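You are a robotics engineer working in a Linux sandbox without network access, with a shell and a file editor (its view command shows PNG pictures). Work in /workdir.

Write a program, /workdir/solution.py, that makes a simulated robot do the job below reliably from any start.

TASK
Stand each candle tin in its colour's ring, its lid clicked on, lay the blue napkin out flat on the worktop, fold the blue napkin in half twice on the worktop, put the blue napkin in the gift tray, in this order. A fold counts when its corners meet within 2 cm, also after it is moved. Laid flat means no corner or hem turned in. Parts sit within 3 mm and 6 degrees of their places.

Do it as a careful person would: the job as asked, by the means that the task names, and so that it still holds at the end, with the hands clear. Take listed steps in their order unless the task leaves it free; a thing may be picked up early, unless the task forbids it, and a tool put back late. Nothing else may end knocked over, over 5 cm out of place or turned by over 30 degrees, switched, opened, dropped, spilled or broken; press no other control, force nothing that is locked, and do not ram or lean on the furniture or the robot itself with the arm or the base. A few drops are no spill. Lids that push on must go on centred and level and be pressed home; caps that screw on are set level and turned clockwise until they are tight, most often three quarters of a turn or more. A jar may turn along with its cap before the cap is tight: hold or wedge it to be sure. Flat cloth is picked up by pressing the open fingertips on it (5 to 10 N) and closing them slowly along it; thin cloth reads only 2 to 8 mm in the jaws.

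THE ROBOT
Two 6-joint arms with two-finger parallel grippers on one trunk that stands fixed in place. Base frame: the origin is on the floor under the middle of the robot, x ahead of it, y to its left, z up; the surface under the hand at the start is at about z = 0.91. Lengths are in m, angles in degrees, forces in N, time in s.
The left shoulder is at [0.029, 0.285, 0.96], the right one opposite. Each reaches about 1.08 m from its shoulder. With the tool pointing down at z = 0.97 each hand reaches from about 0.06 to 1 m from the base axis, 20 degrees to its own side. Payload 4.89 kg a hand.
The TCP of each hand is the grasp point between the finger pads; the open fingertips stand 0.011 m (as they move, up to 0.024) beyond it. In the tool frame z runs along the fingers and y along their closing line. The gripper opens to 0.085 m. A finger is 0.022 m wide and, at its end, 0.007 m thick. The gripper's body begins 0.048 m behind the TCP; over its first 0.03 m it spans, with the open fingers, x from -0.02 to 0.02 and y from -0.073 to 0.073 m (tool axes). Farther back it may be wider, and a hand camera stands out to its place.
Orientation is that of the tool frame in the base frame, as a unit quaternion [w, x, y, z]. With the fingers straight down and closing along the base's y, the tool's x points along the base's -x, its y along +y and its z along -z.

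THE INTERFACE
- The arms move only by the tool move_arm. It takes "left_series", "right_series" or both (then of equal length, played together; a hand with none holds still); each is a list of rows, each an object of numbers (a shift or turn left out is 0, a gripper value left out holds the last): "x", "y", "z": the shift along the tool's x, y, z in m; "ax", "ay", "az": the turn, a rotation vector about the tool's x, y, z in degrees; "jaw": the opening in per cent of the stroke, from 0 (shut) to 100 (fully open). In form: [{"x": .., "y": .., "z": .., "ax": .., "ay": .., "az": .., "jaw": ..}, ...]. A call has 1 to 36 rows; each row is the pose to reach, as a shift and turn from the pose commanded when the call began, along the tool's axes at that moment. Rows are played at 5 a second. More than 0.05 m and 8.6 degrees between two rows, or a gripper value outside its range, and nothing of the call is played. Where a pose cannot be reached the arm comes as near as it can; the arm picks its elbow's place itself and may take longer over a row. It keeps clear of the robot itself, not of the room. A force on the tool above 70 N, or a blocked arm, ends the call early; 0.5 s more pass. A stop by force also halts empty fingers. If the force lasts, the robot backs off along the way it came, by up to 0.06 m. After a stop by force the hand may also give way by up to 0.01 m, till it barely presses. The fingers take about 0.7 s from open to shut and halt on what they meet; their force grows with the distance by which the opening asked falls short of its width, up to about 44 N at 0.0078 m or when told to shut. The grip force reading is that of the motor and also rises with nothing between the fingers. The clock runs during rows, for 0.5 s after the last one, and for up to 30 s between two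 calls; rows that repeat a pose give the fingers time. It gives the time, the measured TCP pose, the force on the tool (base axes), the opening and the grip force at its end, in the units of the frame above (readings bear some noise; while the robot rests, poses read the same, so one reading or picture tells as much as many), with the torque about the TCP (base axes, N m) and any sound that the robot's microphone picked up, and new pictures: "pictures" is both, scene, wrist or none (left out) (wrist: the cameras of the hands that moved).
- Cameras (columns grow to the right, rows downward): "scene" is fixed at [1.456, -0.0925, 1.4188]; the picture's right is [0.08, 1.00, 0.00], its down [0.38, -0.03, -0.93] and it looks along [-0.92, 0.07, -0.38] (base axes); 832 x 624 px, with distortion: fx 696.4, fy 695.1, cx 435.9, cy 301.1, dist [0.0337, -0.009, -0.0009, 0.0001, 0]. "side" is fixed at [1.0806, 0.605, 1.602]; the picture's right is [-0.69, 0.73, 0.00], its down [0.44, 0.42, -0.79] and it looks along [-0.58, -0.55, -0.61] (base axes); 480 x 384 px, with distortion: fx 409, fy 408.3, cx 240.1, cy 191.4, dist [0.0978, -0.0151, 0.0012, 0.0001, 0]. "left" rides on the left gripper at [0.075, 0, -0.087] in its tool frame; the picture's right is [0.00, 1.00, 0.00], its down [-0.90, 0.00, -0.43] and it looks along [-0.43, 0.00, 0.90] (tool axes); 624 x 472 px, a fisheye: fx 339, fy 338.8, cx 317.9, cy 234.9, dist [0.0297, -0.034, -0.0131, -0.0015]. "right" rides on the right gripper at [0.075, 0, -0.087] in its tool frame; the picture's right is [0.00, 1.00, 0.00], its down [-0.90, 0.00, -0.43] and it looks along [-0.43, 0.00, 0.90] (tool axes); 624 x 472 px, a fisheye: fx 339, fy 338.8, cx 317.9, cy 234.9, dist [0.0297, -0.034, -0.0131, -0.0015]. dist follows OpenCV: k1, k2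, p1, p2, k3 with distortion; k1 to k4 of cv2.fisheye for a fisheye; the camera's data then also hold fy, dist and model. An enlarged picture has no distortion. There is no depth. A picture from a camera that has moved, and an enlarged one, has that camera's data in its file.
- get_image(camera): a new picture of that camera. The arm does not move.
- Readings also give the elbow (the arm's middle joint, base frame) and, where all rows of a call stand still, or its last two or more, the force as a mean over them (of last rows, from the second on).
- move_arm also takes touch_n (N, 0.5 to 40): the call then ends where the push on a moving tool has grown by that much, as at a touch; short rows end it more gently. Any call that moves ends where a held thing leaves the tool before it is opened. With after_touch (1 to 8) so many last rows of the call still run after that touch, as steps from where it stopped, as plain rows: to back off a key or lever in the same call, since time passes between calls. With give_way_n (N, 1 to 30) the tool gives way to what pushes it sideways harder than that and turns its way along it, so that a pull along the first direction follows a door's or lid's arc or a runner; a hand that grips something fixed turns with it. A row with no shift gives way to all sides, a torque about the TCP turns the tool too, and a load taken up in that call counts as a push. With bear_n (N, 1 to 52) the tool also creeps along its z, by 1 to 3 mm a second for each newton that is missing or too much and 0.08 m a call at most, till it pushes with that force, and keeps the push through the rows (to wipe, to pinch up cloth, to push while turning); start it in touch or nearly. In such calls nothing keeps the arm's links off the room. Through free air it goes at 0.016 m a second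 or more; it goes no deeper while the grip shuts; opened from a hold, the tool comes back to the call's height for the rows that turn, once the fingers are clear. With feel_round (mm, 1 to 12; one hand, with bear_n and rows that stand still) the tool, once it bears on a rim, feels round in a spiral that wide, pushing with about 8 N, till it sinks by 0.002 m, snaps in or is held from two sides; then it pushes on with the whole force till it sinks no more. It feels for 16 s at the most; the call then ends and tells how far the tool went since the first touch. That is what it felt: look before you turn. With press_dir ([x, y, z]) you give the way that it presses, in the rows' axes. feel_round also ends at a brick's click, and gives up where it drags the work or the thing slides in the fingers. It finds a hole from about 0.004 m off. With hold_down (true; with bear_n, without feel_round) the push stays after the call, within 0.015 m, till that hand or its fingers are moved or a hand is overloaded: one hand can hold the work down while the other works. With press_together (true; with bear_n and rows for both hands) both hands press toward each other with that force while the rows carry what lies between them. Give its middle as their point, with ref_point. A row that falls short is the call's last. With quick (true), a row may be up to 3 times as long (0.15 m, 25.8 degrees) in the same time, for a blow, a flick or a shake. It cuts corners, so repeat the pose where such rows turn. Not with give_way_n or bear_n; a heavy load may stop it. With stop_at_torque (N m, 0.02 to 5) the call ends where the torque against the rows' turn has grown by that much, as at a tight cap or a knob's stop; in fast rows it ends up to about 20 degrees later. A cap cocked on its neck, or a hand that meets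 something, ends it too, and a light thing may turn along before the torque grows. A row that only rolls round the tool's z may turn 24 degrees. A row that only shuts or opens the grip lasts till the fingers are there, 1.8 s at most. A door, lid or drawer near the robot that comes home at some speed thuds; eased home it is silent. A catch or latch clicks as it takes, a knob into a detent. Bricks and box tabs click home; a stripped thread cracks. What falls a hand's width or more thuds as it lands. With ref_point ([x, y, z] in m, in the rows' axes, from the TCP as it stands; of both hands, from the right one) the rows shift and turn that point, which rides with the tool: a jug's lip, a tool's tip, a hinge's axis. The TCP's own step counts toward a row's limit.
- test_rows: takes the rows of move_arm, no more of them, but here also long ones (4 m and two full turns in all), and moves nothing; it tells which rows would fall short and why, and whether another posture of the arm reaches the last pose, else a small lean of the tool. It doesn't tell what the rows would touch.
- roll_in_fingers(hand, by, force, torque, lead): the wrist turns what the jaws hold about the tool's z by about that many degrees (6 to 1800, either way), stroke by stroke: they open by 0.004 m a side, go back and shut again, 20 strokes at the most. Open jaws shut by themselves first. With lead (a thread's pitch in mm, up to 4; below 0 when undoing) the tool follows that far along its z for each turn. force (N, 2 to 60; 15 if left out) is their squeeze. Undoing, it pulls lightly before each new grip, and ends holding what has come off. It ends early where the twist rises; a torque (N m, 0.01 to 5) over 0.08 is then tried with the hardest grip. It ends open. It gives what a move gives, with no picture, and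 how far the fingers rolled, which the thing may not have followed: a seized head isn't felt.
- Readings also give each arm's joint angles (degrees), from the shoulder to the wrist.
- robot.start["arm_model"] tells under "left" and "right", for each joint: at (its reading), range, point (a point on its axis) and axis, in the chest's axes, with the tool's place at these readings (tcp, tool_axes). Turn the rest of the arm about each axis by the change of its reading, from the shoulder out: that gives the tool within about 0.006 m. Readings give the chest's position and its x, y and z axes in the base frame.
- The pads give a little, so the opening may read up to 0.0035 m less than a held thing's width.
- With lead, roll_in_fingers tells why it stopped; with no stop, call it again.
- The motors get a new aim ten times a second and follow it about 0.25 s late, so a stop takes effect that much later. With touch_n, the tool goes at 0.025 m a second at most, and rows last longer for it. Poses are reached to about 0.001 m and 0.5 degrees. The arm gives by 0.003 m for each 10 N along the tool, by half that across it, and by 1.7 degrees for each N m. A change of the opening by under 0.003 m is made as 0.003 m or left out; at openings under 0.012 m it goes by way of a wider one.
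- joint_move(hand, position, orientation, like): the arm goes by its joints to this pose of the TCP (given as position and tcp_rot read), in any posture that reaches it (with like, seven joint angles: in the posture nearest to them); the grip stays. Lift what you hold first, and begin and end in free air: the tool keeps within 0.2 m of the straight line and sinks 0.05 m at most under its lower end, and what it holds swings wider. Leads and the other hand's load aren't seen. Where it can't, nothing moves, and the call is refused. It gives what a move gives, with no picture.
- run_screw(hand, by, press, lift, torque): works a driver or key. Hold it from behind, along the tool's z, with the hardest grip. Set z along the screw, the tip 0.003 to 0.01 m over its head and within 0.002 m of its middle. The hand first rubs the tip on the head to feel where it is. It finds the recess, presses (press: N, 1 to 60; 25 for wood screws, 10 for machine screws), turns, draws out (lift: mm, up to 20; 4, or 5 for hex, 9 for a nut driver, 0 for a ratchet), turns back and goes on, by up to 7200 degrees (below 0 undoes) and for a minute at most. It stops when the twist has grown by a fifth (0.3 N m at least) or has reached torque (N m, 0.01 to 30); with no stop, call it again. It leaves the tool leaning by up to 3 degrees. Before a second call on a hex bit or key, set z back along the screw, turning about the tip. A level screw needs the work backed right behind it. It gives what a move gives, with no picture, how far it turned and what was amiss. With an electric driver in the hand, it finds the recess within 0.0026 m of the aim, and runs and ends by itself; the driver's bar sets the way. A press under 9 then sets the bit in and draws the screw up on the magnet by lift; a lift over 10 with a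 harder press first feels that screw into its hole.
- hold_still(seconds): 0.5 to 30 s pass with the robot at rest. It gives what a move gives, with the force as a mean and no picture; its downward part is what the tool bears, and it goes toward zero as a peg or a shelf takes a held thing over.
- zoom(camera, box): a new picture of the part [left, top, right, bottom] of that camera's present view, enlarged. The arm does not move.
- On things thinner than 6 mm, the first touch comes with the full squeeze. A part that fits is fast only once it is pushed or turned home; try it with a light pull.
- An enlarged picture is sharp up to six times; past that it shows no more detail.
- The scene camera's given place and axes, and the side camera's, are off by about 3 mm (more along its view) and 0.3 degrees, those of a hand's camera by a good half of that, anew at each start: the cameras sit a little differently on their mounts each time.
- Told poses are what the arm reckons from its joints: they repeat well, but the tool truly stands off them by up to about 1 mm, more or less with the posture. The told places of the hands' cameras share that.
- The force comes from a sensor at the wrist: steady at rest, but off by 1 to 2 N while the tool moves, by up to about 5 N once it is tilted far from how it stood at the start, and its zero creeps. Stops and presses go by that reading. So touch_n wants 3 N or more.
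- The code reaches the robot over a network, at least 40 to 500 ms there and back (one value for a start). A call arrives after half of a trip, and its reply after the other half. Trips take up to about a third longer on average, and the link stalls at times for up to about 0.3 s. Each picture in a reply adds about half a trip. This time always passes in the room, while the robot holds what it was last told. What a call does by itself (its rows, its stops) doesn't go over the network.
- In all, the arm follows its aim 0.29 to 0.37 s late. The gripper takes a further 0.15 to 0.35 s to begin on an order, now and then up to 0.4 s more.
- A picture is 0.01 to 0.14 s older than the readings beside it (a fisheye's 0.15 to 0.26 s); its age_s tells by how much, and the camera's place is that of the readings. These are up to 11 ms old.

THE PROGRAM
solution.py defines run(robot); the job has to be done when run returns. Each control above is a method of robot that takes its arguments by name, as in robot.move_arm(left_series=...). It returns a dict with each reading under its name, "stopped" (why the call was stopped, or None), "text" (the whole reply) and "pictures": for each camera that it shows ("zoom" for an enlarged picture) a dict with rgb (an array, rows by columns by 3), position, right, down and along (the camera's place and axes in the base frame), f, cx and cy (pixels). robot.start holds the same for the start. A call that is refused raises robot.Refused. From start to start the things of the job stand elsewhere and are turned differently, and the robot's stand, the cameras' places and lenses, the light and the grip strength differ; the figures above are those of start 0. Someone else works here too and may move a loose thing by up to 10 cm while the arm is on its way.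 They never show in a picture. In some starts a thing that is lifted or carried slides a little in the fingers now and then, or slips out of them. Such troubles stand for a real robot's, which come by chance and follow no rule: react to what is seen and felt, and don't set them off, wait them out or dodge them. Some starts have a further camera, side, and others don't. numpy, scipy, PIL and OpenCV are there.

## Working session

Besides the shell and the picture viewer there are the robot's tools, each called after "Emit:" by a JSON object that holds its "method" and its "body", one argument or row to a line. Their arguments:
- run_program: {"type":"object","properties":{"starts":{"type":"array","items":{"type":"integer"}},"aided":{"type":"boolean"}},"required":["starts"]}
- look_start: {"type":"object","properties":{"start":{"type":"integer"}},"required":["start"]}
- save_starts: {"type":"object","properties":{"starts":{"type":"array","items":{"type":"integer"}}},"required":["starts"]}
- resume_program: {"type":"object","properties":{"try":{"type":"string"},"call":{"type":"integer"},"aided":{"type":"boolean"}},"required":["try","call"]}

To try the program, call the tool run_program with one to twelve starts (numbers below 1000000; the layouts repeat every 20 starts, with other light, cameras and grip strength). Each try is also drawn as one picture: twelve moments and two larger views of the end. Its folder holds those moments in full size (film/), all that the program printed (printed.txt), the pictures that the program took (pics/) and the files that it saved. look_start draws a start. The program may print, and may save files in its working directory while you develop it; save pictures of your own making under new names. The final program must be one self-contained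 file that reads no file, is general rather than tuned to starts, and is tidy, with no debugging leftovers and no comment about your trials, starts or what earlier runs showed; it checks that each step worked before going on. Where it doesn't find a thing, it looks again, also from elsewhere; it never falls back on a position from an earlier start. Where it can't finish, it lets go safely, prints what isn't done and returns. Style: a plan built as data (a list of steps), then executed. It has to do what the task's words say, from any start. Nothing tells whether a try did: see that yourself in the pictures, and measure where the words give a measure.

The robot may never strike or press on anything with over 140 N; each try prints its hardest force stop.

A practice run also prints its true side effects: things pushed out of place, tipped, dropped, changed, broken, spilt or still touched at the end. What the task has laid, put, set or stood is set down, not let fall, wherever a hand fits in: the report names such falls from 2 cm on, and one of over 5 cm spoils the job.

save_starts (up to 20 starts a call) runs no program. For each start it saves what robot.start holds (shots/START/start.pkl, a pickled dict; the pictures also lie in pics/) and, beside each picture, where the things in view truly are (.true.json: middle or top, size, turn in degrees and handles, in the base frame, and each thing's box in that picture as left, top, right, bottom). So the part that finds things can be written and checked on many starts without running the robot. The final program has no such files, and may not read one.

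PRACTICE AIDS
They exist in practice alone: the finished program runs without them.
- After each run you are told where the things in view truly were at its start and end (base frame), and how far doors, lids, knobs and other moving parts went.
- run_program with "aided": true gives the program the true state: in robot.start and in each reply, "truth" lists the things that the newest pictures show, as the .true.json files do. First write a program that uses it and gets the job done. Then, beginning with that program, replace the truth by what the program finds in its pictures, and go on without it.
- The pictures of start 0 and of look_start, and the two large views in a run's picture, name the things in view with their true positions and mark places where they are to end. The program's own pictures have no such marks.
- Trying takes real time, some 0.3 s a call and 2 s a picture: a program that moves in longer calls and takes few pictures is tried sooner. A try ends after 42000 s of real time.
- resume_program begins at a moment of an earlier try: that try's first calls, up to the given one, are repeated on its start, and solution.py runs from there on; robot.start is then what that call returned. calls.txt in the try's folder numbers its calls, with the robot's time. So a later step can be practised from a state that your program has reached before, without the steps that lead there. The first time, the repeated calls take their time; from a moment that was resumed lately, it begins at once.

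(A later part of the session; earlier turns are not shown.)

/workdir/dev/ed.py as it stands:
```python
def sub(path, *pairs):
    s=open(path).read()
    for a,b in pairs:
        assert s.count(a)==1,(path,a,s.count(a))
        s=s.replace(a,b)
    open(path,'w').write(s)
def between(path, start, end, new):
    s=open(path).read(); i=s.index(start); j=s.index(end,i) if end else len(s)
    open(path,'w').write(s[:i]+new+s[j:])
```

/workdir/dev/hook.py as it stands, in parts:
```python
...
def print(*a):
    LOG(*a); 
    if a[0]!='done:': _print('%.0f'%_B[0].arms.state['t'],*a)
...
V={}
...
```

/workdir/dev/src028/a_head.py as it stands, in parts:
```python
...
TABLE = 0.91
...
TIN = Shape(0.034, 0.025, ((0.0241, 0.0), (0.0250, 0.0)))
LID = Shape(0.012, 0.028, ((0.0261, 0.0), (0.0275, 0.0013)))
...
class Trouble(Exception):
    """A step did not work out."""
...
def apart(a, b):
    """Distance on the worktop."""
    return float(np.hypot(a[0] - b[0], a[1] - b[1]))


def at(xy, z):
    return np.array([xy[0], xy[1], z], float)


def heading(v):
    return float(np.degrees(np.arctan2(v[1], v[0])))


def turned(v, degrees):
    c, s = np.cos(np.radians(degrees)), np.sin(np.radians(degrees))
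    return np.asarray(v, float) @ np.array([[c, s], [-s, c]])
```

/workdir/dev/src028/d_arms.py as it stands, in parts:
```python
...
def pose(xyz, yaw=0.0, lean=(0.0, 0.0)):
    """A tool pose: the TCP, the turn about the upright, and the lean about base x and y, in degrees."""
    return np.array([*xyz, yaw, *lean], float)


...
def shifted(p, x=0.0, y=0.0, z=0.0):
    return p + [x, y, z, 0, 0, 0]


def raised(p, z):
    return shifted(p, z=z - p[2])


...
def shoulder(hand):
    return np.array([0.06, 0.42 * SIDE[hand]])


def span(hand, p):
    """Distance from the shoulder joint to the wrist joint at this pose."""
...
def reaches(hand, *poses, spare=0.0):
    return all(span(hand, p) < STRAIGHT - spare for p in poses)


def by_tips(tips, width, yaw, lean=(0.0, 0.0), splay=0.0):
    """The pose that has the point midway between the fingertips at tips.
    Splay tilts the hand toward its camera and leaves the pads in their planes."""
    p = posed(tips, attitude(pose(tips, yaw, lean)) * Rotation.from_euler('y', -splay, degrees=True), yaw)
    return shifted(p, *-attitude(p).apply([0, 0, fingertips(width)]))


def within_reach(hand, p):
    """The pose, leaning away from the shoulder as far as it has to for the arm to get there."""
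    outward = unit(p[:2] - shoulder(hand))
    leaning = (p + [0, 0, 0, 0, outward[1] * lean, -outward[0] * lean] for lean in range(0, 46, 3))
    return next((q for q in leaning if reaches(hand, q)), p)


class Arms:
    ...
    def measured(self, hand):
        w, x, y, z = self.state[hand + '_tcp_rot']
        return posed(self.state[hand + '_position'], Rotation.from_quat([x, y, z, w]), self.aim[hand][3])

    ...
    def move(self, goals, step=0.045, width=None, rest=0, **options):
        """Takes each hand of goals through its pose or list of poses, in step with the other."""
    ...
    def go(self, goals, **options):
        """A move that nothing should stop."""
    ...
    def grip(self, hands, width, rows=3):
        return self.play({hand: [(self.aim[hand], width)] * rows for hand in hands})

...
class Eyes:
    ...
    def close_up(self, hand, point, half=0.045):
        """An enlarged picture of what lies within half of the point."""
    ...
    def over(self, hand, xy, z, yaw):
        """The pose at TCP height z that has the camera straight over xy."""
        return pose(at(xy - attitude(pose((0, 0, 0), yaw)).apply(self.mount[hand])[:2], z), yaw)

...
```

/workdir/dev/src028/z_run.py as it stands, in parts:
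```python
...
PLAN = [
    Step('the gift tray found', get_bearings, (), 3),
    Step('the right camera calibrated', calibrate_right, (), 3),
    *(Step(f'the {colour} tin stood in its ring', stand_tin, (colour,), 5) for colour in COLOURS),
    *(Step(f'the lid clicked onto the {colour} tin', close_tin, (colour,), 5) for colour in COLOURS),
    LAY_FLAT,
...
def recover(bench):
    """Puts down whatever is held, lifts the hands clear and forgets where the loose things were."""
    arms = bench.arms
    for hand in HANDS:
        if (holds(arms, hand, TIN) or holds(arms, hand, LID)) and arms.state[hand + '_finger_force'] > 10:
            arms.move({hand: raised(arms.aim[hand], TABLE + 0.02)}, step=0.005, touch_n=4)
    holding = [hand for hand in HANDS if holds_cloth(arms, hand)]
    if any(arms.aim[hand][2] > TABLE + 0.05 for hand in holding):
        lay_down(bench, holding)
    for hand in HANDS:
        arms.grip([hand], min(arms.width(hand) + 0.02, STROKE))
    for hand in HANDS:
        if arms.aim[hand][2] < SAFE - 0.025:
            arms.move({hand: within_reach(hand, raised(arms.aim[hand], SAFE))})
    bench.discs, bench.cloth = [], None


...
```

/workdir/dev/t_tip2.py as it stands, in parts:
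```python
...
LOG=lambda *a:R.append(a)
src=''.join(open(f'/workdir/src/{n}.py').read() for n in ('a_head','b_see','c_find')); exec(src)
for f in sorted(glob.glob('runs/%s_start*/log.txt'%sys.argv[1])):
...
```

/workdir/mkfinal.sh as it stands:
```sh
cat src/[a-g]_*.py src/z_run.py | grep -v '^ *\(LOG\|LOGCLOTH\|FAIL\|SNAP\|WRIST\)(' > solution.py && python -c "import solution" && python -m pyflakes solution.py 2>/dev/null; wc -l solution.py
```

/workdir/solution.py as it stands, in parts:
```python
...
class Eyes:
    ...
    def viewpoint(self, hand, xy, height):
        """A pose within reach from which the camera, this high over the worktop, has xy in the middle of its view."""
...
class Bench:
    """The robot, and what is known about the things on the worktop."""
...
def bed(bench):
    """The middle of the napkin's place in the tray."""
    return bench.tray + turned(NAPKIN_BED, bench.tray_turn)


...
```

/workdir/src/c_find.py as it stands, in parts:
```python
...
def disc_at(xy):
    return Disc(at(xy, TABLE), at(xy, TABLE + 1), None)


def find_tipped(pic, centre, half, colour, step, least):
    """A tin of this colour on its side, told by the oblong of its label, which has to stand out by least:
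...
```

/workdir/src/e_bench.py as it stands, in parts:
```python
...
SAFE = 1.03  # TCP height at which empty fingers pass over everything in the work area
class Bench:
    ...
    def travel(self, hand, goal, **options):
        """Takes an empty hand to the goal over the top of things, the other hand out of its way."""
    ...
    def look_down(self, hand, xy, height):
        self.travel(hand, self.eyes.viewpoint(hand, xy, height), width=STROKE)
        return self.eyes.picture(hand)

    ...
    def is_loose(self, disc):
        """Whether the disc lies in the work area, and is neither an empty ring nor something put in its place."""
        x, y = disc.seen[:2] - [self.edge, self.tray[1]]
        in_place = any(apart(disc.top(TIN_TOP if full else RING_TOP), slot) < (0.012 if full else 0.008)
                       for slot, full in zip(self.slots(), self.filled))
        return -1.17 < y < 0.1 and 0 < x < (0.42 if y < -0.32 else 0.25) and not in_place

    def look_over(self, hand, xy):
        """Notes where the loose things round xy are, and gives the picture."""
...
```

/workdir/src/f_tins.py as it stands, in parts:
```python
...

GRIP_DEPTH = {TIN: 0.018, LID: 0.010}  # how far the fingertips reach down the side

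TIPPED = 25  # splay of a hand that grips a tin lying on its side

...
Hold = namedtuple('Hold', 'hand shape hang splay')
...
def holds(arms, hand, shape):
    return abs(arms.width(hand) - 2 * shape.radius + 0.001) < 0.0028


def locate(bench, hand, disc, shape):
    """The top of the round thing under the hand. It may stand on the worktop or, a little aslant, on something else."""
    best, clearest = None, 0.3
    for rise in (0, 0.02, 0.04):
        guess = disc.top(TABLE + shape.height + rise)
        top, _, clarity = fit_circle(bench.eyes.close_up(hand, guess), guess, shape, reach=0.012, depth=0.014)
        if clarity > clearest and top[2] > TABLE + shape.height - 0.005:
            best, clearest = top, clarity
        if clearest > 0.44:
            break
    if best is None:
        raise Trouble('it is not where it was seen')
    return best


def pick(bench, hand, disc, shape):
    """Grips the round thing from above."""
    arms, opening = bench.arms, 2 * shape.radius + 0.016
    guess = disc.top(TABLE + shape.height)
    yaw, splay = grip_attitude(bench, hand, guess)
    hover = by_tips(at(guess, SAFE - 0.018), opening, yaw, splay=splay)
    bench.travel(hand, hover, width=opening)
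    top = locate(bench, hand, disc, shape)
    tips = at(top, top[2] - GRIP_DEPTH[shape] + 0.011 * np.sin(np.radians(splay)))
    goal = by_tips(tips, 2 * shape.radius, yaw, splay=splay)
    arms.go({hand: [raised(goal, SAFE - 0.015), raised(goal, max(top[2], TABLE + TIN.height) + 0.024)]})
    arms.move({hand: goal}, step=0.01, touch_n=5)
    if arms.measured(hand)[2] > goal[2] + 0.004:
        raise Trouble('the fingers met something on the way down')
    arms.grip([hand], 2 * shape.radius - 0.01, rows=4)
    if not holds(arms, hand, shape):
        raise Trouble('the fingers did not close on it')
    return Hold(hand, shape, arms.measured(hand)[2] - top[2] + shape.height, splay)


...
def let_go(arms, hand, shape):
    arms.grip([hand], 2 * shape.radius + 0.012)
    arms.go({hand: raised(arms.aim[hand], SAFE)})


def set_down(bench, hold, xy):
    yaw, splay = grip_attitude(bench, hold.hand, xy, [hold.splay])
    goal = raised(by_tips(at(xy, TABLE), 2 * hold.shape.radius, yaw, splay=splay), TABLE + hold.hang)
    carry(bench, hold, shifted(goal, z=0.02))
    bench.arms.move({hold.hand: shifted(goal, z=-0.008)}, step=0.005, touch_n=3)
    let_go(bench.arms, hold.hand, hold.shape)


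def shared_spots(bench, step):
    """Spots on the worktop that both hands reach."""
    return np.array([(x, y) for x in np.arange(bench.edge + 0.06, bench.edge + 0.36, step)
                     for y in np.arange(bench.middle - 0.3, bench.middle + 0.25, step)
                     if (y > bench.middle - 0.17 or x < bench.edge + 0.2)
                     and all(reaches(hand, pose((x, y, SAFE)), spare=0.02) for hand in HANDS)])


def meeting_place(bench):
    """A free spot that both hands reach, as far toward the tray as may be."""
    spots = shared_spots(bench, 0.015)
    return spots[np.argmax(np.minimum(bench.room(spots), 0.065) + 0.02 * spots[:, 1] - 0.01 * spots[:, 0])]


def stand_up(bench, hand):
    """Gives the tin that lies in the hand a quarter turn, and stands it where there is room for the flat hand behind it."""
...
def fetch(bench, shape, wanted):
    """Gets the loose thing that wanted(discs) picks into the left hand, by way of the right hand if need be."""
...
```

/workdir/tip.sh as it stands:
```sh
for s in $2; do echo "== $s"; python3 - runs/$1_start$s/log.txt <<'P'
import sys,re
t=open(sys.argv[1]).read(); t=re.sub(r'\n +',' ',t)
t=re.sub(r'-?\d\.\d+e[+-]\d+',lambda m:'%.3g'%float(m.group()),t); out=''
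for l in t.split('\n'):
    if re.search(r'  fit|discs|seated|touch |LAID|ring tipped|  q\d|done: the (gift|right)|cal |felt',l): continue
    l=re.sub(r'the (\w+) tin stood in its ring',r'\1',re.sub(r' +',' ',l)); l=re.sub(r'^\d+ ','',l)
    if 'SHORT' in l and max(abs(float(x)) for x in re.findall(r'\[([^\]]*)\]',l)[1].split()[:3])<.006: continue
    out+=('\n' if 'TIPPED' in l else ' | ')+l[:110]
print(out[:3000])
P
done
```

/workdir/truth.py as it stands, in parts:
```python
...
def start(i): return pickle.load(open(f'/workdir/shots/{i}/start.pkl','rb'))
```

```bash
cd /workdir && cat > /tmp/p.py <<'E'
import sys; sys.path.insert(0,'dev')
from ed import *
between('src/f_tins.py','def stand_up','def fetch(','''def stand_up(bench):
    """Gives the tin that lies in the left hand a quarter turn, and stands it where the flat hand has room behind it."""
    arms, here, choices = bench.arms, bench.arms.aim['left'], []
    for xy in shared_spots(bench, 0.03):
        yaw = heading(xy - shoulder('left')) - 140
        goal = by_tips(at(xy + turned([-0.007, 0], yaw), TABLE + 0.017), 2 * TIN.radius, yaw, splay=TIPPED - 90)
        room = bench.room(xy + turned([[run, 0] for run in np.arange(0, 0.21, 0.04)], yaw)).min()
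        if xy[1] > -0.15 and reaches('left', goal, shifted(goal, z=0.1), spare=0.02):
            choices.append((min(room, 0.06) - 0.02 * apart(xy, here) - 0.02 * xy[0], xy, goal))
    _, xy, goal = max(choices, key=lambda choice: choice[0])
    LOG('stand up', np.round(xy, 3), np.round(goal, 3), round(_, 3))
    arms.go({'left': [within_reach('left', raised(here, SAFE + 0.03)), raised(goal, SAFE + 0.03)]}, step=0.03, rest=1)
    lower(arms, 'left', goal)
    let_go(arms, 'left', TIN)
    bench.next_up = disc_at(xy)


def right_if_tipped(bench, colour):
    """Looks whether the tin lies on its side near where it was last held and, if so, stands it up."""
    arms, (hand, xy) = bench.arms, bench.last_held
    found = find_tipped(bench.look_over(hand, xy), xy, 0.2, colour, 0.002, 0.1)
    if not found or not bench.is_loose(disc_at(found[0])):
        return
    pic = bench.look_down(hand, found[0], 0.25)
    found = find_tipped(bench.eyes.close_up(hand, at(found[0], TABLE + 0.045), 0.07), found[0], 0.05, colour, 0.001, 0.22)
    if not found:
        return
''')
E
grep -n "def viewpoint" -A12 src/d_arms.py | head -20; cat > /tmp/q.py <<'E'
import numpy as np
LOG=lambda *a:None
exec(''.join(open(f'/workdir/src/{n}.py').read() for n in ('a_head','b_see','c_find','d_arms')))
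for p in ([0.626,-0.146,1.03,-203,12.3,21.1],[0.552,-0.187,1.03,-215,14.3,20.5]): print(span('left',np.array(p)))
# reach of the tipped grip over the work area, for each way of the open end
for y in (0.45,0.3,0.15,0,-0.15,-0.3):
    row=''
    for x in (0.45,0.55,0.65,0.75):
        xy=np.array([x,y]); sw=heading(xy-shoulder('left')); n=0
        for d in range(-165,166,30):
            g=by_tips(at(xy,TABLE+.017),.05,sw+d,splay=25); n+=reaches('left',g,raised(g,1.03))
        row+=' %2d'%n
    print(y,row)
E
python /tmp/q.py
```

```text
202:    def viewpoint(self, hand, xy, height):
203-        """A pose within reach from which the camera, this high over the worktop, has xy in the middle of its view."""
204-        outward = unit(xy - shoulder(hand))
205-        for lean in range(0, 50, 5):
206-            p = pose((0, 0, 0), 0, (outward[1] * lean, -outward[0] * lean))
207-            ray = attitude(p).apply(self.sight[hand])
208-            p[:3] = at(xy, TABLE) + ray * height / ray[2] - attitude(p).apply(self.mount[hand])
209-            if reaches(hand, p, spare=0.01):
210-                break
211-        return p
212-
0.8626769510604405
0.8466609360366756
0.45  12 12 12 12
0.3  12 12 12 12
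0.15  12 12 12 10
0  12 12 12  8
-0.15  12 10  7  4
-0.3   8  6  4  0
```

```bash
cd /workdir && cat > /tmp/p.py <<'E'
import sys; sys.path.insert(0,'dev')
from ed import *
between('src/f_tins.py','def stand_up','def fetch(','''def pick_tipped(bench, hand, xy, colour):
    """Grips the tin that lies on its side at xy; the left hand leans over its open end. None if no tin lies there."""
    arms = bench.arms
    bench.travel(hand, within_reach(hand, bench.eyes.over(hand, xy, SAFE + 0.05, 90 * (hand == 'left'))))
    found = find_tipped(bench.eyes.close_up(hand, at(xy, TABLE + 0.045), 0.07), xy, 0.05, colour, 0.001, 0.22)
    if not found:
        return None
    xy, mouth = found
    swing = heading(xy - shoulder(hand))
    if hand == 'left':
        yaw, splay = swing + np.clip((heading(mouth) - swing) % 360 - 180, -165, 165), TIPPED
    else:
        yaw, splay = (heading(mouth) + 90) % 180 - 90, 0
    goal = by_tips(at(xy + 0.005 * mouth, TABLE + 0.017), 2 * TIN.radius, yaw, splay=splay)
    if not reaches(hand, raised(goal, SAFE)):
        raise Trouble('it lies on its side, out of reach')
    bench.travel(hand, raised(goal, SAFE), width=2 * TIN.radius + 0.014)
    close_on(arms, hand, goal, TIN, slack=0.01)
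    bench.discs = [disc for disc in bench.discs if apart(disc.seen, xy) > 0.04]
    return Hold(hand, TIN, arms.measured(hand)[2] - TABLE, splay)


def stand_up(bench):
    """Gives the tin that lies in the left hand a quarter turn, and stands it where the flat hand has room behind it."""
    arms, here, choices = bench.arms, bench.arms.aim['left'], []
    for xy in shared_spots(bench, 0.03):
        yaw = heading(xy - shoulder('left')) - 140
        goal = by_tips(at(xy + turned([-0.007, 0], yaw), TABLE + 0.017), 2 * TIN.radius, yaw, splay=TIPPED - 90)
        room = bench.room(xy + turned([[run, 0] for run in np.arange(0, 0.21, 0.04)], yaw)).min()
        if xy[1] > -0.12 and reaches('left', goal, shifted(goal, z=0.1), spare=0.02):
            choices.append((min(room, 0.06) - 0.02 * apart(xy, here) - 0.02 * xy[0], xy, goal))
    _, xy, goal = max(choices, key=lambda choice: choice[0])
    LOG('stand up', np.round(xy, 3), np.round(goal, 3), round(_, 3))
    bench.last_held = 'left', xy
    arms.go({'right': pose((0.5, -0.55, 1.15)), 'left': within_reach('left', raised(here, SAFE + 0.03))}, step=0.03)
    arms.go({'left': raised(goal, SAFE + 0.03)}, step=0.03, rest=1)
    arms.move({'left': shifted(goal, z=-0.008)}, step=0.005, touch_n=4)
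    if arms.measured('left')[2] > goal[2] + 0.012:
        raise Trouble('the hand met something on the way down')
    let_go(arms, 'left', TIN)
    bench.next_up = disc_at(xy)


def right_if_tipped(bench, colour):
    """Looks whether the tin lies on its side near where it was last held and, if so, stands it up."""
    hand, xy = bench.last_held
    found = find_tipped(bench.look_over(hand, xy), xy, 0.2, colour, 0.002, 0.1)
    if not found or not bench.is_loose(disc_at(found[0])):
        return
    xy = found[0]
    if not reaches('left', pose(at(xy, SAFE)), spare=0.1):
        hold, xy = pick_tipped(bench, 'right', xy, colour), meeting_place(bench)
        if not hold:
            return
        set_down(bench, hold, xy)
    if pick_tipped(bench, 'left', xy, colour):
        stand_up(bench)


''')
sub('src/f_tins.py',('''    arms.move({hand: goal}, step=0.01, touch_n=5)
    if arms.measured(hand)[2] > goal[2] + 0.004:
        raise Trouble('the fingers met something on the way down')
    arms.grip([hand], 2 * shape.radius - 0.01, rows=4)
    if not holds(arms, hand, shape):
        raise Trouble('the fingers did not close on it')
    return Hold''','''    close_on(arms, hand, goal, shape)
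    return Hold'''),
('''def locate(''','''def close_on(arms, hand, goal, shape, slack=0.004):
    """Lowers the open fingers round the thing, to within slack of the goal, and grips it."""
    arms.move({hand: goal}, step=0.01, touch_n=5)
    if arms.measured(hand)[2] > goal[2] + slack:
        raise Trouble('the fingers met something on the way down')
    arms.grip([hand], 2 * shape.radius - 0.01, rows=4)
    if not holds(arms, hand, shape):
        raise Trouble('the fingers did not close on it')


def locate('''),
('''GRIP_DEPTH = {TIN: 0.018, LID: 0.010}  # how far the fingertips reach down the side

TIPPED''','''GRIP_DEPTH = {TIN: 0.018, LID: 0.010}  # how far the fingertips reach down the side
TIPPED'''))
sub('src/z_run.py',('''            arms.move({hand: raised(arms.aim[hand], TABLE + 0.02)}, step=0.005, touch_n=4)
''','''            if np.hypot(*arms.aim[hand][4:]) > 45:  # the arm has no room under a hand that lies so flat
                arms.move({hand: [raised(arms.aim[hand], SAFE + 0.05), pose(at(arms.aim[hand], SAFE + 0.05), arms.aim[hand][3])]})
            arms.move({hand: raised(arms.aim[hand], TABLE + 0.02)}, step=0.005, touch_n=4)
'''))
E
python /tmp/p.py; cat > /tmp/q.py <<'E'
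import numpy as np
LOG=lambda *a:None
exec(''.join(open(f'/workdir/src/{n}.py').read() for n in ('a_head','b_see','c_find','d_arms')))
for y in (0.3,0.15,0.05,0,-0.05,-0.1,-0.15,-0.2,-0.3):
    row=''
    for x in (0.4,0.45,0.5,0.55,0.6,0.65,0.7,0.75,.8):
        xy=np.array([x,y]); sw=heading(xy-shoulder('left')); n=0
        for d in range(-165,166,30):
            g=by_tips(at(xy,TABLE+.017),.05,sw+d,splay=25); n+=reaches('left',g,raised(g,1.03))
        row+=' %2d/%.2f/%d'%(n,.81-span('left',pose(at(xy,1.03))),reaches('right',pose(at(xy,1.03)),spare=.02))
    print(y,row)
E
python /tmp/q.py
```

```text
0.3  12/0.42/1 12/0.39/1 12/0.35/0 12/0.31/0 12/0.27/0 12/0.23/0 12/0.19/0 12/0.14/0 10/0.10/0
0.15  12/0.37/1 12/0.34/1 12/0.30/1 12/0.27/1 12/0.23/1 12/0.19/1 12/0.15/0 10/0.11/0  8/0.07/0
0.05  12/0.31/1 12/0.29/1 12/0.25/1 12/0.22/1 12/0.19/1 12/0.15/1 10/0.11/1  8/0.07/1  6/0.03/0
0  12/0.28/1 12/0.26/1 12/0.23/1 12/0.19/1 12/0.16/1 12/0.12/1  9/0.09/1  8/0.05/1  6/0.01/0
-0.05  12/0.25/1 12/0.22/1 12/0.20/1 12/0.16/1 12/0.13/1 10/0.10/1  8/0.06/1  6/0.02/1  6/-0.02/1
-0.1  12/0.21/1 12/0.19/1 12/0.16/1 12/0.13/1 10/0.10/1  8/0.07/1  7/0.03/1  6/-0.01/1  4/-0.04/1
-0.15  12/0.18/1 12/0.15/1 12/0.13/1 10/0.10/1  8/0.07/1  7/0.04/1  6/0.00/1  4/-0.03/1  4/-0.07/1
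-0.2  12/0.14/1 12/0.12/1 10/0.09/1  8/0.06/1  7/0.03/1  6/0.00/1  5/-0.03/1  4/-0.07/1  2/-0.10/1
-0.3   8/0.06/1  8/0.04/1  6/0.01/1  6/-0.01/1  4/-0.04/1  4/-0.07/1  2/-0.10/1  0/-0.13/1  0/-0.17/1
```

```bash
cd /workdir && sed -i "s/if not reaches('left', pose(at(xy, SAFE)), spare=0.1):/if not reaches('left', pose(at(xy, SAFE)), spare=0.12):/" src/f_tins.py && cat > dev/e12.py <<'E'

# tip experiment: lay each tin on its side, then let the program recover
_carry=carry
def _tin(arms,xy):
    r=arms.robot.get_image(camera='left')
    return min([t for t in r['truth'] if t['name']=='candle tin'],key=lambda t:apart(t['centre'],xy))
def carry(bench,hold,goal):
    job=V.pop('tip',None) if hold.hand=='left' else None
    if job is None: return _carry(bench,hold,goal)
    arms=bench.arms; where,mouth,hand=job; home=arms.aim['left'][:2].copy()
    xy=bed(bench)+[-.02,0]; yaw=heading(xy-shoulder('left'))-135
    g=by_tips(at(xy,TABLE+.05),.05,yaw,splay=hold.splay-72)
    arms.go({'left':[raised(arms.aim['left'],1.08),raised(g,1.08)]}); arms.move({'left':g},step=.01,touch_n=4)
    let_go(arms,'left',TIN); arms.go({'left':pose(at(xy,1.08),yaw)}); t=_tin(arms,xy); LOG('LAID',t['centre'],t['tilt'])
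    g=by_tips(at(t['centre'],TABLE+.02),.05,yaw); arms.go({'left':raised(g,SAFE)},width=.075); arms.move({'left':g},step=.01,touch_n=5); arms.grip(['left'],.04,rows=4)
    to=bed(bench)+where if where is not None else home
    if hand=='right':
        S=np.array([p for p in shared_spots(bench,.015) if not reaches('left',pose(at(p,SAFE)),spare=.125)]); to=S[np.argmax(bench.room(S))]
        arms.go({'right':pose((.5,-.7,1.15))})
    sw=heading(to-shoulder('left')); m=sw+np.clip((mouth-sw+180)%360-180,-165,165)
    e=within_reach('left',pose(at(to,g[2]+.002),m))
    arms.go({'left':[raised(g,1.02),raised(e,1.02),shifted(e,z=.01)]}); arms.move({'left':shifted(e,z=-.008)},step=.005,touch_n=3); let_go(arms,'left',TIN)
    t=_tin(arms,to); LOG('TIPPED',t['centre'],t['tilt'],'mouth',round(m%360)); bench.last_held=hand,to+[.03,-.06]
    raise Trouble('tipped')
_su=stand_up
def stand_up(b):
    if V.pop('abort',0):
        lg=let_go
        def boom(*a): globals()['let_go']=lg; raise Trouble('forced')
        globals()['let_go']=boom
    _su(b); b.travel('left',b.eyes.viewpoint('left',b.next_up.seen[:2],.3)); t=_tin(b.arms,b.next_up.seen); LOG('STOOD',t['centre'],t['tilt'])
_ft=find_tipped
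def find_tipped(*a): LOG('  q%d'%_N[0],a[3]); return _ft(*a)
def run(robot):
    b=Bench(robot); rng=np.random.default_rng(int(abs(robot.start['pictures']['left']['position'][0])*1e6+robot.start['pictures']['left']['rgb'].sum())); kinds=rng.permutation(4)
    for i,s in enumerate(PLAN[:6]):
        if i>=2:
            k=kinds[i-2]; V['tip']=(rng.uniform(-.045,.045,2) if k<2 else None,rng.uniform(0,360),'right' if k==3 else 'left'); V['abort']=k==2
        for n in range(5):
            try: s.action(b,*s.arguments); LOG('done:',s.outcome); break
            except (Trouble,robot.Refused) as t: LOG('trouble',s.outcome,t); recover(b)
        else: b.last_held=b.next_up=None
    LOG('cal real',round(_time.time()-_T0))
E
cat src/[a-g]_*.py src/z_run.py dev/e12.py dev/hook.py > solution.py && python -c "import solution" && echo ok
```

```text
ok
```

Emit:
{"method": "run_program", "body": {
  "starts": [300,304,312,318,321,327],
  "aided": true
}}

```text
start 300: the program ran to its end; ended at 588 s after 259 calls; force stops 0; side effects: none; picture: runs/031_start300/film.png
truly, at the start (base frame, m): candle tin middle [0.529, -0.453, 0.927], turned -87.0 degrees; candle tin middle [0.504, -0.334, 0.927], turned 94.0 degrees; candle tin middle [0.674, -0.12, 0.927], turned -10.0 degrees; candle tin middle [0.695, -0.254, 0.927], turned 95.0 degrees; tin lid middle [0.529, -0.182, 0.916], turned -97.0 degrees; tin lid middle [0.582, -0.378, 0.916], turned -171.0 degrees; tin lid middle [0.614, -0.256, 0.916], turned -177.0 degrees; tin lid middle [0.674, -0.405, 0.916], turned 171.0 degrees; blue napkin middle [0.613, 0.075, 0.928], its own corners [[0.638, 0.116, 0.911], [0.683, 0.031, 0.911], [0.551, -0.025, 0.911], [0.522, 0.183, 0.911]], 30%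 lying open; worktop top [0.85, 0.12, 0.91], turned -90.0 degrees; gift tray top [0.605, 0.364, 0.914], turned -90.0 degrees; gift tray middle [0.605, 0.44, 0.922], turned -90.0 degrees; whelk shell middle [0.761, 0.372, 0.923], turned 64.0 degrees; scallop shell middle [0.776, 0.316, 0.919], turned -134.0 degrees; cockle shell middle [0.76, 0.422, 0.921], turned -74.0 degrees
truly, at the end (base frame, m): candle tin middle [0.652, 0.573, 0.932], turned 160.0 degrees; candle tin middle [0.652, 0.501, 0.932], turned -13.0 degrees; candle tin middle [0.558, 0.573, 0.932], turned -12.0 degrees; candle tin middle [0.558, 0.501, 0.932], turned 4.0 degrees; tin lid middle [0.529, -0.182, 0.916], turned -97.0 degrees; tin lid middle [0.582, -0.378, 0.916], turned -171.0 degrees; tin lid middle [0.614, -0.256, 0.916], turned -177.0 degrees; tin lid middle [0.674, -0.405, 0.916], turned 171.0 degrees; blue napkin middle [0.613, 0.075, 0.928], its own corners [[0.638, 0.116, 0.911], [0.683, 0.031, 0.911], [0.547, -0.027, 0.911], [0.522, 0.184, 0.911]], 31% lying open; worktop top [0.85, 0.12, 0.91], turned -90.0 degrees; gift tray top [0.605, 0.364, 0.914], turned -90.0 degrees; kitchen scale tare button middle [0.754, 0.68, 0.929], slid to -0.0 (shut 0.0, open 0.002); gift tray middle [0.605, 0.44, 0.922], turned -90.0 degrees; scallop shell middle [0.768, 0.488, 0.92], turned -86.0 degrees; cockle shell middle [0.76, 0.422, 0.921], turned -74.0 degrees; whelk shell middle [0.83, 0.491, 0.926], turned -51.0 degrees
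truly, parts that move: kitchen scale tare button slides from 0 (shut) to 2 (open) mm: -0 at the start, -0 to -0 on the way, -0 at the end; top linen drawer unit drawer slides from 0 (shut) to 475 (open) mm: -0 at the start, -0 to -0 on the way, -0 at the end; second linen drawer unit drawer slides from 0 (shut) to 475 (open) mm: 0 at the start, 0 to 0 on the way, 0 at the end

start 304: the program ran to its end; ended at 727 s after 286 calls; force stops 0; side effects: none; picture: runs/031_start304/film.png
truly, at the start (base frame, m): candle tin middle [0.617, -0.143, 0.927], turned 99.0 degrees; candle tin middle [0.681, -0.27, 0.927], turned -58.0 degrees; candle tin middle [0.87, -0.086, 0.927], turned -103.0 degrees; candle tin middle [0.775, -0.306, 0.927], turned -32.0 degrees; tin lid middle [0.637, -0.356, 0.916], turned -95.0 degrees; tin lid middle [0.647, -0.498, 0.916], turned 29.0 degrees; tin lid middle [0.734, -0.385, 0.916], turned -91.0 degrees; tin lid middle [0.735, -0.478, 0.916], turned 178.0 degrees; blue napkin middle [0.761, 0.002, 0.927], its own corners [[0.781, 0.041, 0.911], [0.82, -0.043, 0.911], [0.726, -0.092, 0.911], [0.669, 0.101, 0.911]], 29% lying open; worktop top [0.95, 0.12, 0.91], turned -90.0 degrees; gift tray top [0.705, 0.364, 0.914], turned -90.0 degrees
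truly, at the end (base frame, m): candle tin middle [0.752, 0.573, 0.932], turned -35.0 degrees; candle tin middle [0.752, 0.5, 0.932], turned -130.0 degrees; candle tin middle [0.658, 0.573, 0.932], turned 166.0 degrees; candle tin middle [0.658, 0.501, 0.932], turned -81.0 degrees; tin lid middle [0.637, -0.356, 0.916], turned -95.0 degrees; tin lid middle [0.647, -0.498, 0.916], turned 29.0 degrees; tin lid middle [0.734, -0.385, 0.916], turned -91.0 degrees; tin lid middle [0.735, -0.478, 0.916], turned 178.0 degrees; blue napkin middle [0.761, 0.002, 0.927], its own corners [[0.781, 0.041, 0.911], [0.82, -0.043, 0.911], [0.726, -0.092, 0.911], [0.669, 0.101, 0.911]], 29% lying open; worktop top [0.95, 0.12, 0.91], turned -90.0 degrees; gift tray top [0.705, 0.364, 0.914], turned -90.0 degrees; kitchen scale tare button middle [0.854, 0.68, 0.929], slid to -0.0 (shut 0.0, open 0.002); gift tray middle [0.705, 0.44, 0.922], turned -90.0 degrees; scallop shell middle [0.868, 0.488, 0.92], turned -86.0 degrees; cockle shell middle [0.86, 0.422, 0.921], turned -74.0 degrees; whelk shell middle [0.93, 0.491, 0.926], turned -51.0 degrees
truly, parts that move: kitchen scale tare button slides from 0 (shut) to 2 (open) mm: -0 at the start, -0 to -0 on the way, -0 at the end; top linen drawer unit drawer slides from 0 (shut) to 475 (open) mm: -0 at the start, -0 to -0 on the way, -0 at the end; second linen drawer unit drawer slides from 0 (shut) to 475 (open) mm: 0 at the start, 0 to 0 on the way, 0 at the end

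start 312: the program ran to its end; ended at 673 s after 297 calls; force stops 0; side effects: none; picture: runs/031_start312/film.png
truly, at the start (base frame, m): candle tin middle [0.574, -0.284, 0.927], turned -104.0 degrees; candle tin middle [0.565, -0.378, 0.927], turned 134.0 degrees; candle tin middle [0.541, -0.488, 0.927], turned -23.0 degrees; candle tin middle [0.653, -0.337, 0.927], turned 3.0 degrees; tin lid middle [0.621, -0.484, 0.916], turned -97.0 degrees; tin lid middle [0.59, -0.574, 0.916], turned -89.0 degrees; tin lid middle [0.725, -0.436, 0.916], turned -168.0 degrees; tin lid middle [0.687, -0.585, 0.916], turned -119.0 degrees; blue napkin middle [0.707, -0.093, 0.929], its own corners [[0.732, -0.063, 0.911], [0.777, -0.11, 0.911], [0.655, -0.191, 0.911], [0.609, -0.011, 0.911]], 29% lying open; worktop top [0.9, 0.02, 0.91], turned -90.0 degrees; gift tray top [0.655, 0.264, 0.914], turned -90.0 degrees; tea towel middle [0.89, -0.425, 0.913], its own corners [[0.776, -0.592, 0.911], [0.781, -0.59, 0.913], [0.78, -0.583, 0.914], [0.78, -0.579, 0.916]], 27% lying open; top linen drawer unit drawer middle [0.742, -0.355, 0.776], slid to -0.0 (shut 0.0, open 0.475)
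truly, at the end (base frame, m): candle tin middle [0.702, 0.473, 0.932], turned 153.0 degrees; candle tin middle [0.703, 0.402, 0.932], turned 40.0 degrees; candle tin middle [0.607, 0.473, 0.932], turned -113.0 degrees; candle tin middle [0.608, 0.401, 0.932], turned -51.0 degrees; tin lid middle [0.621, -0.484, 0.916], turned -97.0 degrees; tin lid middle [0.59, -0.574, 0.916], turned -89.0 degrees; tin lid middle [0.725, -0.436, 0.916], turned -168.0 degrees; tin lid middle [0.687, -0.585, 0.916], turned -119.0 degrees; blue napkin middle [0.707, -0.093, 0.929], its own corners [[0.732, -0.063, 0.911], [0.777, -0.11, 0.911], [0.655, -0.191, 0.911], [0.609, -0.011, 0.911]], 29% lying open; worktop top [0.9, 0.02, 0.91], turned -90.0 degrees; gift tray top [0.655, 0.264, 0.914], turned -90.0 degrees; kitchen scale tare button middle [0.804, 0.58, 0.929], slid to -0.0 (shut 0.0, open 0.002); gift tray middle [0.655, 0.34, 0.922], turned -90.0 degrees; scallop shell middle [0.818, 0.388, 0.92], turned -86.0 degrees; cockle shell middle [0.81, 0.322, 0.921], turned -74.0 degrees; whelk shell middle [0.88, 0.391, 0.926], turned -51.0 degrees
truly, parts that move: top linen drawer unit drawer slides from 0 (shut) to 475 (open) mm: -0 at the start, -0 to -0 on the way, -0 at the end; kitchen scale tare button slides from 0 (shut) to 2 (open) mm: -0 at the start, -0 to -0 on the way, -0 at the end

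start 318: the program ran to its end; ended at 640 s after 265 calls; force stops 0; side effects: none; picture: runs/031_start318/film.png
truly, at the start (base frame, m): candle tin middle [0.478, -0.135, 0.927], turned 152.0 degrees; candle tin middle [0.493, -0.224, 0.927], turned -65.0 degrees; candle tin middle [0.59, -0.089, 0.927], turned 176.0 degrees; candle tin middle [0.637, -0.246, 0.927], turned -158.0 degrees; tin lid middle [0.475, -0.359, 0.916], turned 3.0 degrees; tin lid middle [0.497, -0.45, 0.916], turned -20.0 degrees; tin lid middle [0.579, -0.353, 0.916], turned -89.0 degrees; tin lid middle [0.618, -0.438, 0.916], turned 161.0 degrees; blue napkin middle [0.61, 0.111, 0.928], its own corners [[0.612, 0.161, 0.92], [0.683, 0.104, 0.911], [0.598, -0.003, 0.911], [0.475, 0.168, 0.911]], 32% lying open; worktop top [0.8, 0.17, 0.91], turned -90.0 degrees; gift tray top [0.555, 0.414, 0.914], turned -90.0 degrees; scallop shell middle [0.726, 0.366, 0.919], turned -134.0 degrees; gift tray middle [0.555, 0.49, 0.922], turned -90.0 degrees; whelk shell middle [0.71, 0.422, 0.923], turned 64.0 degrees; whelk shell middle [0.785, 0.375, 0.926], turned 69.0 degrees; cockle shell middle [0.71, 0.472, 0.921], turned -74.0 degrees
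truly, at the end (base frame, m): candle tin middle [0.601, 0.622, 0.932], turned 96.0 degrees; candle tin middle [0.602, 0.551, 0.932], turned -84.0 degrees; candle tin middle [0.507, 0.623, 0.932], turned 106.0 degrees; candle tin middle [0.507, 0.551, 0.932], turned 117.0 degrees; tin lid middle [0.475, -0.359, 0.916], turned 3.0 degrees; tin lid middle [0.497, -0.45, 0.916], turned -20.0 degrees; tin lid middle [0.579, -0.353, 0.916], turned -89.0 degrees; tin lid middle [0.618, -0.438, 0.916], turned 161.0 degrees; blue napkin middle [0.61, 0.111, 0.928], its own corners [[0.612, 0.161, 0.92], [0.683, 0.104, 0.911], [0.598, -0.003, 0.911], [0.475, 0.168, 0.911]], 32% lying open; worktop top [0.8, 0.17, 0.91], turned -90.0 degrees; gift tray top [0.555, 0.414, 0.914], turned -90.0 degrees; kitchen scale tare button middle [0.704, 0.73, 0.929], slid to -0.0 (shut 0.0, open 0.002); gift tray middle [0.555, 0.49, 0.922], turned -90.0 degrees; scallop shell middle [0.718, 0.538, 0.92], turned -86.0 degrees; cockle shell middle [0.71, 0.472, 0.921], turned -74.0 degrees; whelk shell middle [0.78, 0.541, 0.926], turned -51.0 degrees
truly, parts that move: kitchen scale tare button slides from 0 (shut) to 2 (open) mm: -0 at the start, -0 to -0 on the way, -0 at the end; top linen drawer unit drawer slides from 0 (shut) to 475 (open) mm: -0 at the start, -0 to -0 on the way, -0 at the end; second linen drawer unit drawer slides from 0 (shut) to 475 (open) mm: 0 at the start, 0 to 0 on the way, 0 at the end

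start 321: the program ran to its end; ended at 676 s after 286 calls; force stops 0; side effects: none; picture: runs/031_start321/film.png
truly, at the start (base frame, m): candle tin middle [0.621, -0.212, 0.927], turned 77.0 degrees; candle tin middle [0.581, -0.293, 0.927], turned 34.0 degrees; candle tin middle [0.832, -0.077, 0.927], turned 98.0 degrees; candle tin middle [0.669, -0.129, 0.927], turned 7.0 degrees; tin lid middle [0.572, -0.41, 0.916], turned -17.0 degrees; tin lid middle [0.571, -0.492, 0.916], turned 94.0 degrees; tin lid middle [0.702, -0.411, 0.916], turned -97.0 degrees; tin lid middle [0.729, -0.494, 0.916], turned 25.0 degrees; blue napkin middle [0.651, 0.013, 0.926], its own corners [[0.681, 0.071, 0.911], [0.717, -0.03, 0.911], [0.608, -0.084, 0.914], [0.569, 0.126, 0.911]], 29% lying open; worktop top [0.9, 0.12, 0.91], turned -90.0 degrees; gift tray top [0.655, 0.364, 0.914], turned -90.0 degrees; gift tray middle [0.655, 0.44, 0.922], turned -90.0 degrees; scallop shell middle [0.826, 0.316, 0.919], turned -134.0 degrees; tea towel middle [0.89, -0.325, 0.913], its own corners [[0.776, -0.492, 0.911], [0.781, -0.49, 0.913], [0.78, -0.484, 0.914], [0.78, -0.479, 0.916]], 27% lying open; whelk shell middle [0.811, 0.372, 0.923], turned 64.0 degrees; top linen drawer unit drawer middle [0.742, -0.255, 0.776], slid to -0.0 (shut 0.0, open 0.475)
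truly, at the end (base frame, m): candle tin middle [0.702, 0.573, 0.932], turned -17.0 degrees; candle tin middle [0.702, 0.501, 0.932], turned -59.0 degrees; candle tin middle [0.608, 0.573, 0.932], turned 30.0 degrees; candle tin middle [0.608, 0.501, 0.932], turned -86.0 degrees; tin lid middle [0.572, -0.41, 0.916], turned -17.0 degrees; tin lid middle [0.571, -0.492, 0.916], turned 94.0 degrees; tin lid middle [0.702, -0.411, 0.916], turned -97.0 degrees; tin lid middle [0.729, -0.494, 0.916], turned 25.0 degrees; blue napkin middle [0.651, 0.013, 0.926], its own corners [[0.681, 0.071, 0.911], [0.717, -0.03, 0.911], [0.608, -0.084, 0.914], [0.569, 0.126, 0.911]], 29% lying open; worktop top [0.9, 0.12, 0.91], turned -90.0 degrees; gift tray top [0.655, 0.364, 0.914], turned -90.0 degrees; kitchen scale tare button middle [0.804, 0.68, 0.929], slid to -0.0 (shut 0.0, open 0.002); gift tray middle [0.655, 0.44, 0.922], turned -90.0 degrees; scallop shell middle [0.818, 0.488, 0.92], turned -86.0 degrees; cockle shell middle [0.81, 0.422, 0.921], turned -74.0 degrees; whelk shell middle [0.88, 0.491, 0.926], turned -51.0 degrees
truly, parts that move: top linen drawer unit drawer slides from 0 (shut) to 475 (open) mm: -0 at the start, -0 to -0 on the way, -0 at the end; kitchen scale tare button slides from 0 (shut) to 2 (open) mm: -0 at the start, -0 to -0 on the way, -0 at the end; second linen drawer unit drawer slides from 0 (shut) to 475 (open) mm: 0 at the start, 0 to 0 on the way, 0 at the end

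start 327: the program ran to its end; ended at 632 s after 300 calls; force stops 0; side effects: none; picture: runs/031_start327/film.png
truly, at the start (base frame, m): candle tin middle [0.502, -0.166, 0.927], turned 44.0 degrees; candle tin middle [0.541, -0.283, 0.927], turned 179.0 degrees; candle tin middle [0.683, -0.153, 0.927], turned -151.0 degrees; candle tin middle [0.665, -0.25, 0.927], turned -171.0 degrees; tin lid middle [0.535, -0.359, 0.916], turned -86.0 degrees; tin lid middle [0.51, -0.497, 0.916], turned -85.0 degrees; tin lid middle [0.68, -0.368, 0.916], turned -55.0 degrees; tin lid middle [0.588, -0.487, 0.916], turned -79.0 degrees; blue napkin middle [0.624, 0.022, 0.924], its own corners [[0.65, 0.06, 0.911], [0.703, -0.018, 0.911], [0.595, -0.08, 0.911], [0.525, 0.096, 0.911]], 33% lying open; worktop top [0.85, 0.12, 0.91], turned -90.0 degrees; gift tray top [0.605, 0.364, 0.914], turned -90.0 degrees; gift tray middle [0.605, 0.44, 0.922], turned -90.0 degrees; tea towel middle [0.84, -0.325, 0.913], its own corners [[0.726, -0.492, 0.911], [0.731, -0.49, 0.913], [0.73, -0.484, 0.914], [0.73, -0.479, 0.916]], 27% lying open; whelk shell middle [0.761, 0.372, 0.923], turned 64.0 degrees; scallop shell middle [0.776, 0.316, 0.919], turned -134.0 degrees; top linen drawer unit drawer middle [0.692, -0.255, 0.776], slid to -0.0 (shut 0.0, open 0.475)
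truly, at the end (base frame, m): candle tin middle [0.581, 0.306, 0.932], turned -123.0 degrees; candle tin middle [0.652, 0.5, 0.932], turned 92.0 degrees; candle tin middle [0.592, 0.414, 0.932], turned 80.0 degrees; candle tin middle [0.558, 0.5, 0.932], turned -16.0 degrees; tin lid middle [0.535, -0.359, 0.916], turned -86.0 degrees; tin lid middle [0.51, -0.497, 0.916], turned -85.0 degrees; tin lid middle [0.68, -0.368, 0.916], turned -55.0 degrees; tin lid middle [0.588, -0.487, 0.916], turned -79.0 degrees; blue napkin middle [0.623, 0.022, 0.923], its own corners [[0.65, 0.06, 0.911], [0.703, -0.018, 0.911], [0.573, -0.085, 0.911], [0.525, 0.096, 0.911]], 34% lying open; worktop top [0.85, 0.12, 0.91], turned -90.0 degrees; gift tray top [0.605, 0.363, 0.914], turned -90.0 degrees; kitchen scale tare button middle [0.754, 0.68, 0.929], slid to -0.0 (shut 0.0, open 0.002); gift tray middle [0.605, 0.439, 0.922], turned -90.0 degrees; scallop shell middle [0.768, 0.488, 0.92], turned -86.0 degrees; cockle shell middle [0.76, 0.422, 0.921], turned -74.0 degrees; scallop shell middle [0.829, 0.435, 0.919], turned 153.0 degrees
truly, parts that move: top linen drawer unit drawer slides from 0 (shut) to 475 (open) mm: -0 at the start, -0 to -0 on the way, -0 at the end; kitchen scale tare button slides from 0 (shut) to 2 (open) mm: -0 at the start, -0 to -0 on the way, -0 at the end; second linen drawer unit drawer slides from 0 (shut) to 475 (open) mm: 0 at the start, 0 to 0 on the way, 0 at the end
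```

```bash
cd /workdir; sh tip.sh 031 "327" | cut -c1-1500; for s in 300 304 312 318 321; do echo "$s: $(grep -c TIPPED runs/031_start$s/log.txt) tipped; $(grep trouble runs/031_start$s/log.txt | sed 's/.*its ring //' | cut -c1-50 | sort | uniq -c | tr '\n' ';')"; done; grep -h "leant\|hardest\|SHORT" runs/031_start*/log.txt | cut -c1-200 | head
```

```text
== 327
 | TEXT ['left'] {} stopped in row 13 (left hand): the held thing left the tool; the commanded pose is now the me | trouble teal stopped in row 13 (left hand): the held thing left the tool | trouble teal it is not where it was seen | trouble teal it is not where it was seen | trouble teal it is not where it was seen | trouble teal it is not where it was seen | TEXT ['right'] {} stopped in row 5 (right hand): the held thing left the tool; the commanded pose is now the m | trouble orange stopped in row 5 (right hand): the held thing left the tool | tipped [0.587 0.056] 90 0.1 0.37 0.16 | trouble orange the fingers did not close on it | tipped [ 0.608 -0.006] 160 0.18 0.15 0.26 | tipped [ 0.558 -0.056] 90 0.3 0.46 0.0 | trouble orange the fingers did not close on it | tipped [ 0.604 -0.008] 160 0.17 0.15 0.38 | tipped [ 0.554 -0.058] 90 0.3 0.13 0.0 | trouble orange the fingers did not close on it | tipped [ 0.606 -0.006] 155 0.18 0.18 0.34 | tipped [0.656 0.044] 90 0.16 0.0 0.17 | SHORT left [ 0.585 0.337 0.963 104.59 0. 0. ] [ 0.001 0. 0.011 0.112 0.041 -0.321] [-0.4 2. 24.9]
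TIPPED [0.583, 0.312, 0.932] 180 mouth 105 | TEXT ['left'] {} stopped in row 4 (left hand): the held thing left the tool; the commanded pose is now the mea
TIPPED [0.541, -0.283, 0.927] 0 mouth 63 | tipped [ 0.675 -0.04 ] 20 0.12 0.16 0.17 | tipped [0.686 0.002] 40 0.09 0.21 0.39 | done: purple | TEXT ['right'] {} stopped in row 5 (right hand): the held thing left the tool; the commanded pose is now the m | trouble pink stopped in row 5 (right hand): the held thing left the tool | tipped [ 0.644 -0.057] 90 0.03 0.23 0.05 | SHORT left [ 0.564 0.366 0.963 -141 -0.216 -0.077] [ 0.002 0. 0.007 -0.146 0.146 -0.069] [ 0.9 -0.8 12.9]
TIPPED [0.521, 0.185, 0.935] 90 mouth 252 | tipped [0.521 0.188] 70 0.14 0.02 0.22 | tipped [0.523 0.189] 70 0.3 0.02 0.16 | stand up [0.521 0.186] [ 0.509 0.183 0.936 -166.912 14.719 -63.312] 0.049 | trouble pink forced | tipped [0.519 0.182] 15 0.22 0.17 0.02 | tipped [0.519 0.184] 15 0.31 0.19 0.04 | stand up [0.521 0.186] [ 0.509 0.183 0.936 -166.912 14.719 -63.312] 0.049 | STOOD [0.52, 0.186, 0.927] 0 | done: pink | 
300: 3 tipped;       1 forced;      1 stopped in row 4 (left hand): the held thing left ;      1 stopped in row 6 (left hand): the held thing left ;      3 tipped;
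304: 4 tipped;       1 forced;      4 tipped;
312: 3 tipped;       1 forced;      1 the arm did not get there;      3 tipped;
318: 4 tipped;       1 forced;      4 tipped;
321: 4 tipped;       1 forced;      4 tipped;
97   SHORT left [   0.697    0.291    0.963 -176.413    0.       0.   ] [-0.002 -0.003  0.057  0.999  0.119 -0.11 ] [-0.5 -0.1 -1.1]
306   SHORT left [  0.585   0.337   0.963 104.59    0.      0.   ] [ 0.001  0.     0.011  0.112  0.041 -0.321] [-0.4  2.  24.9]
501   SHORT left [ 5.64000e-01  3.66000e-01  9.63000e-01 -1.40847e+02 -2.16000e-01
```

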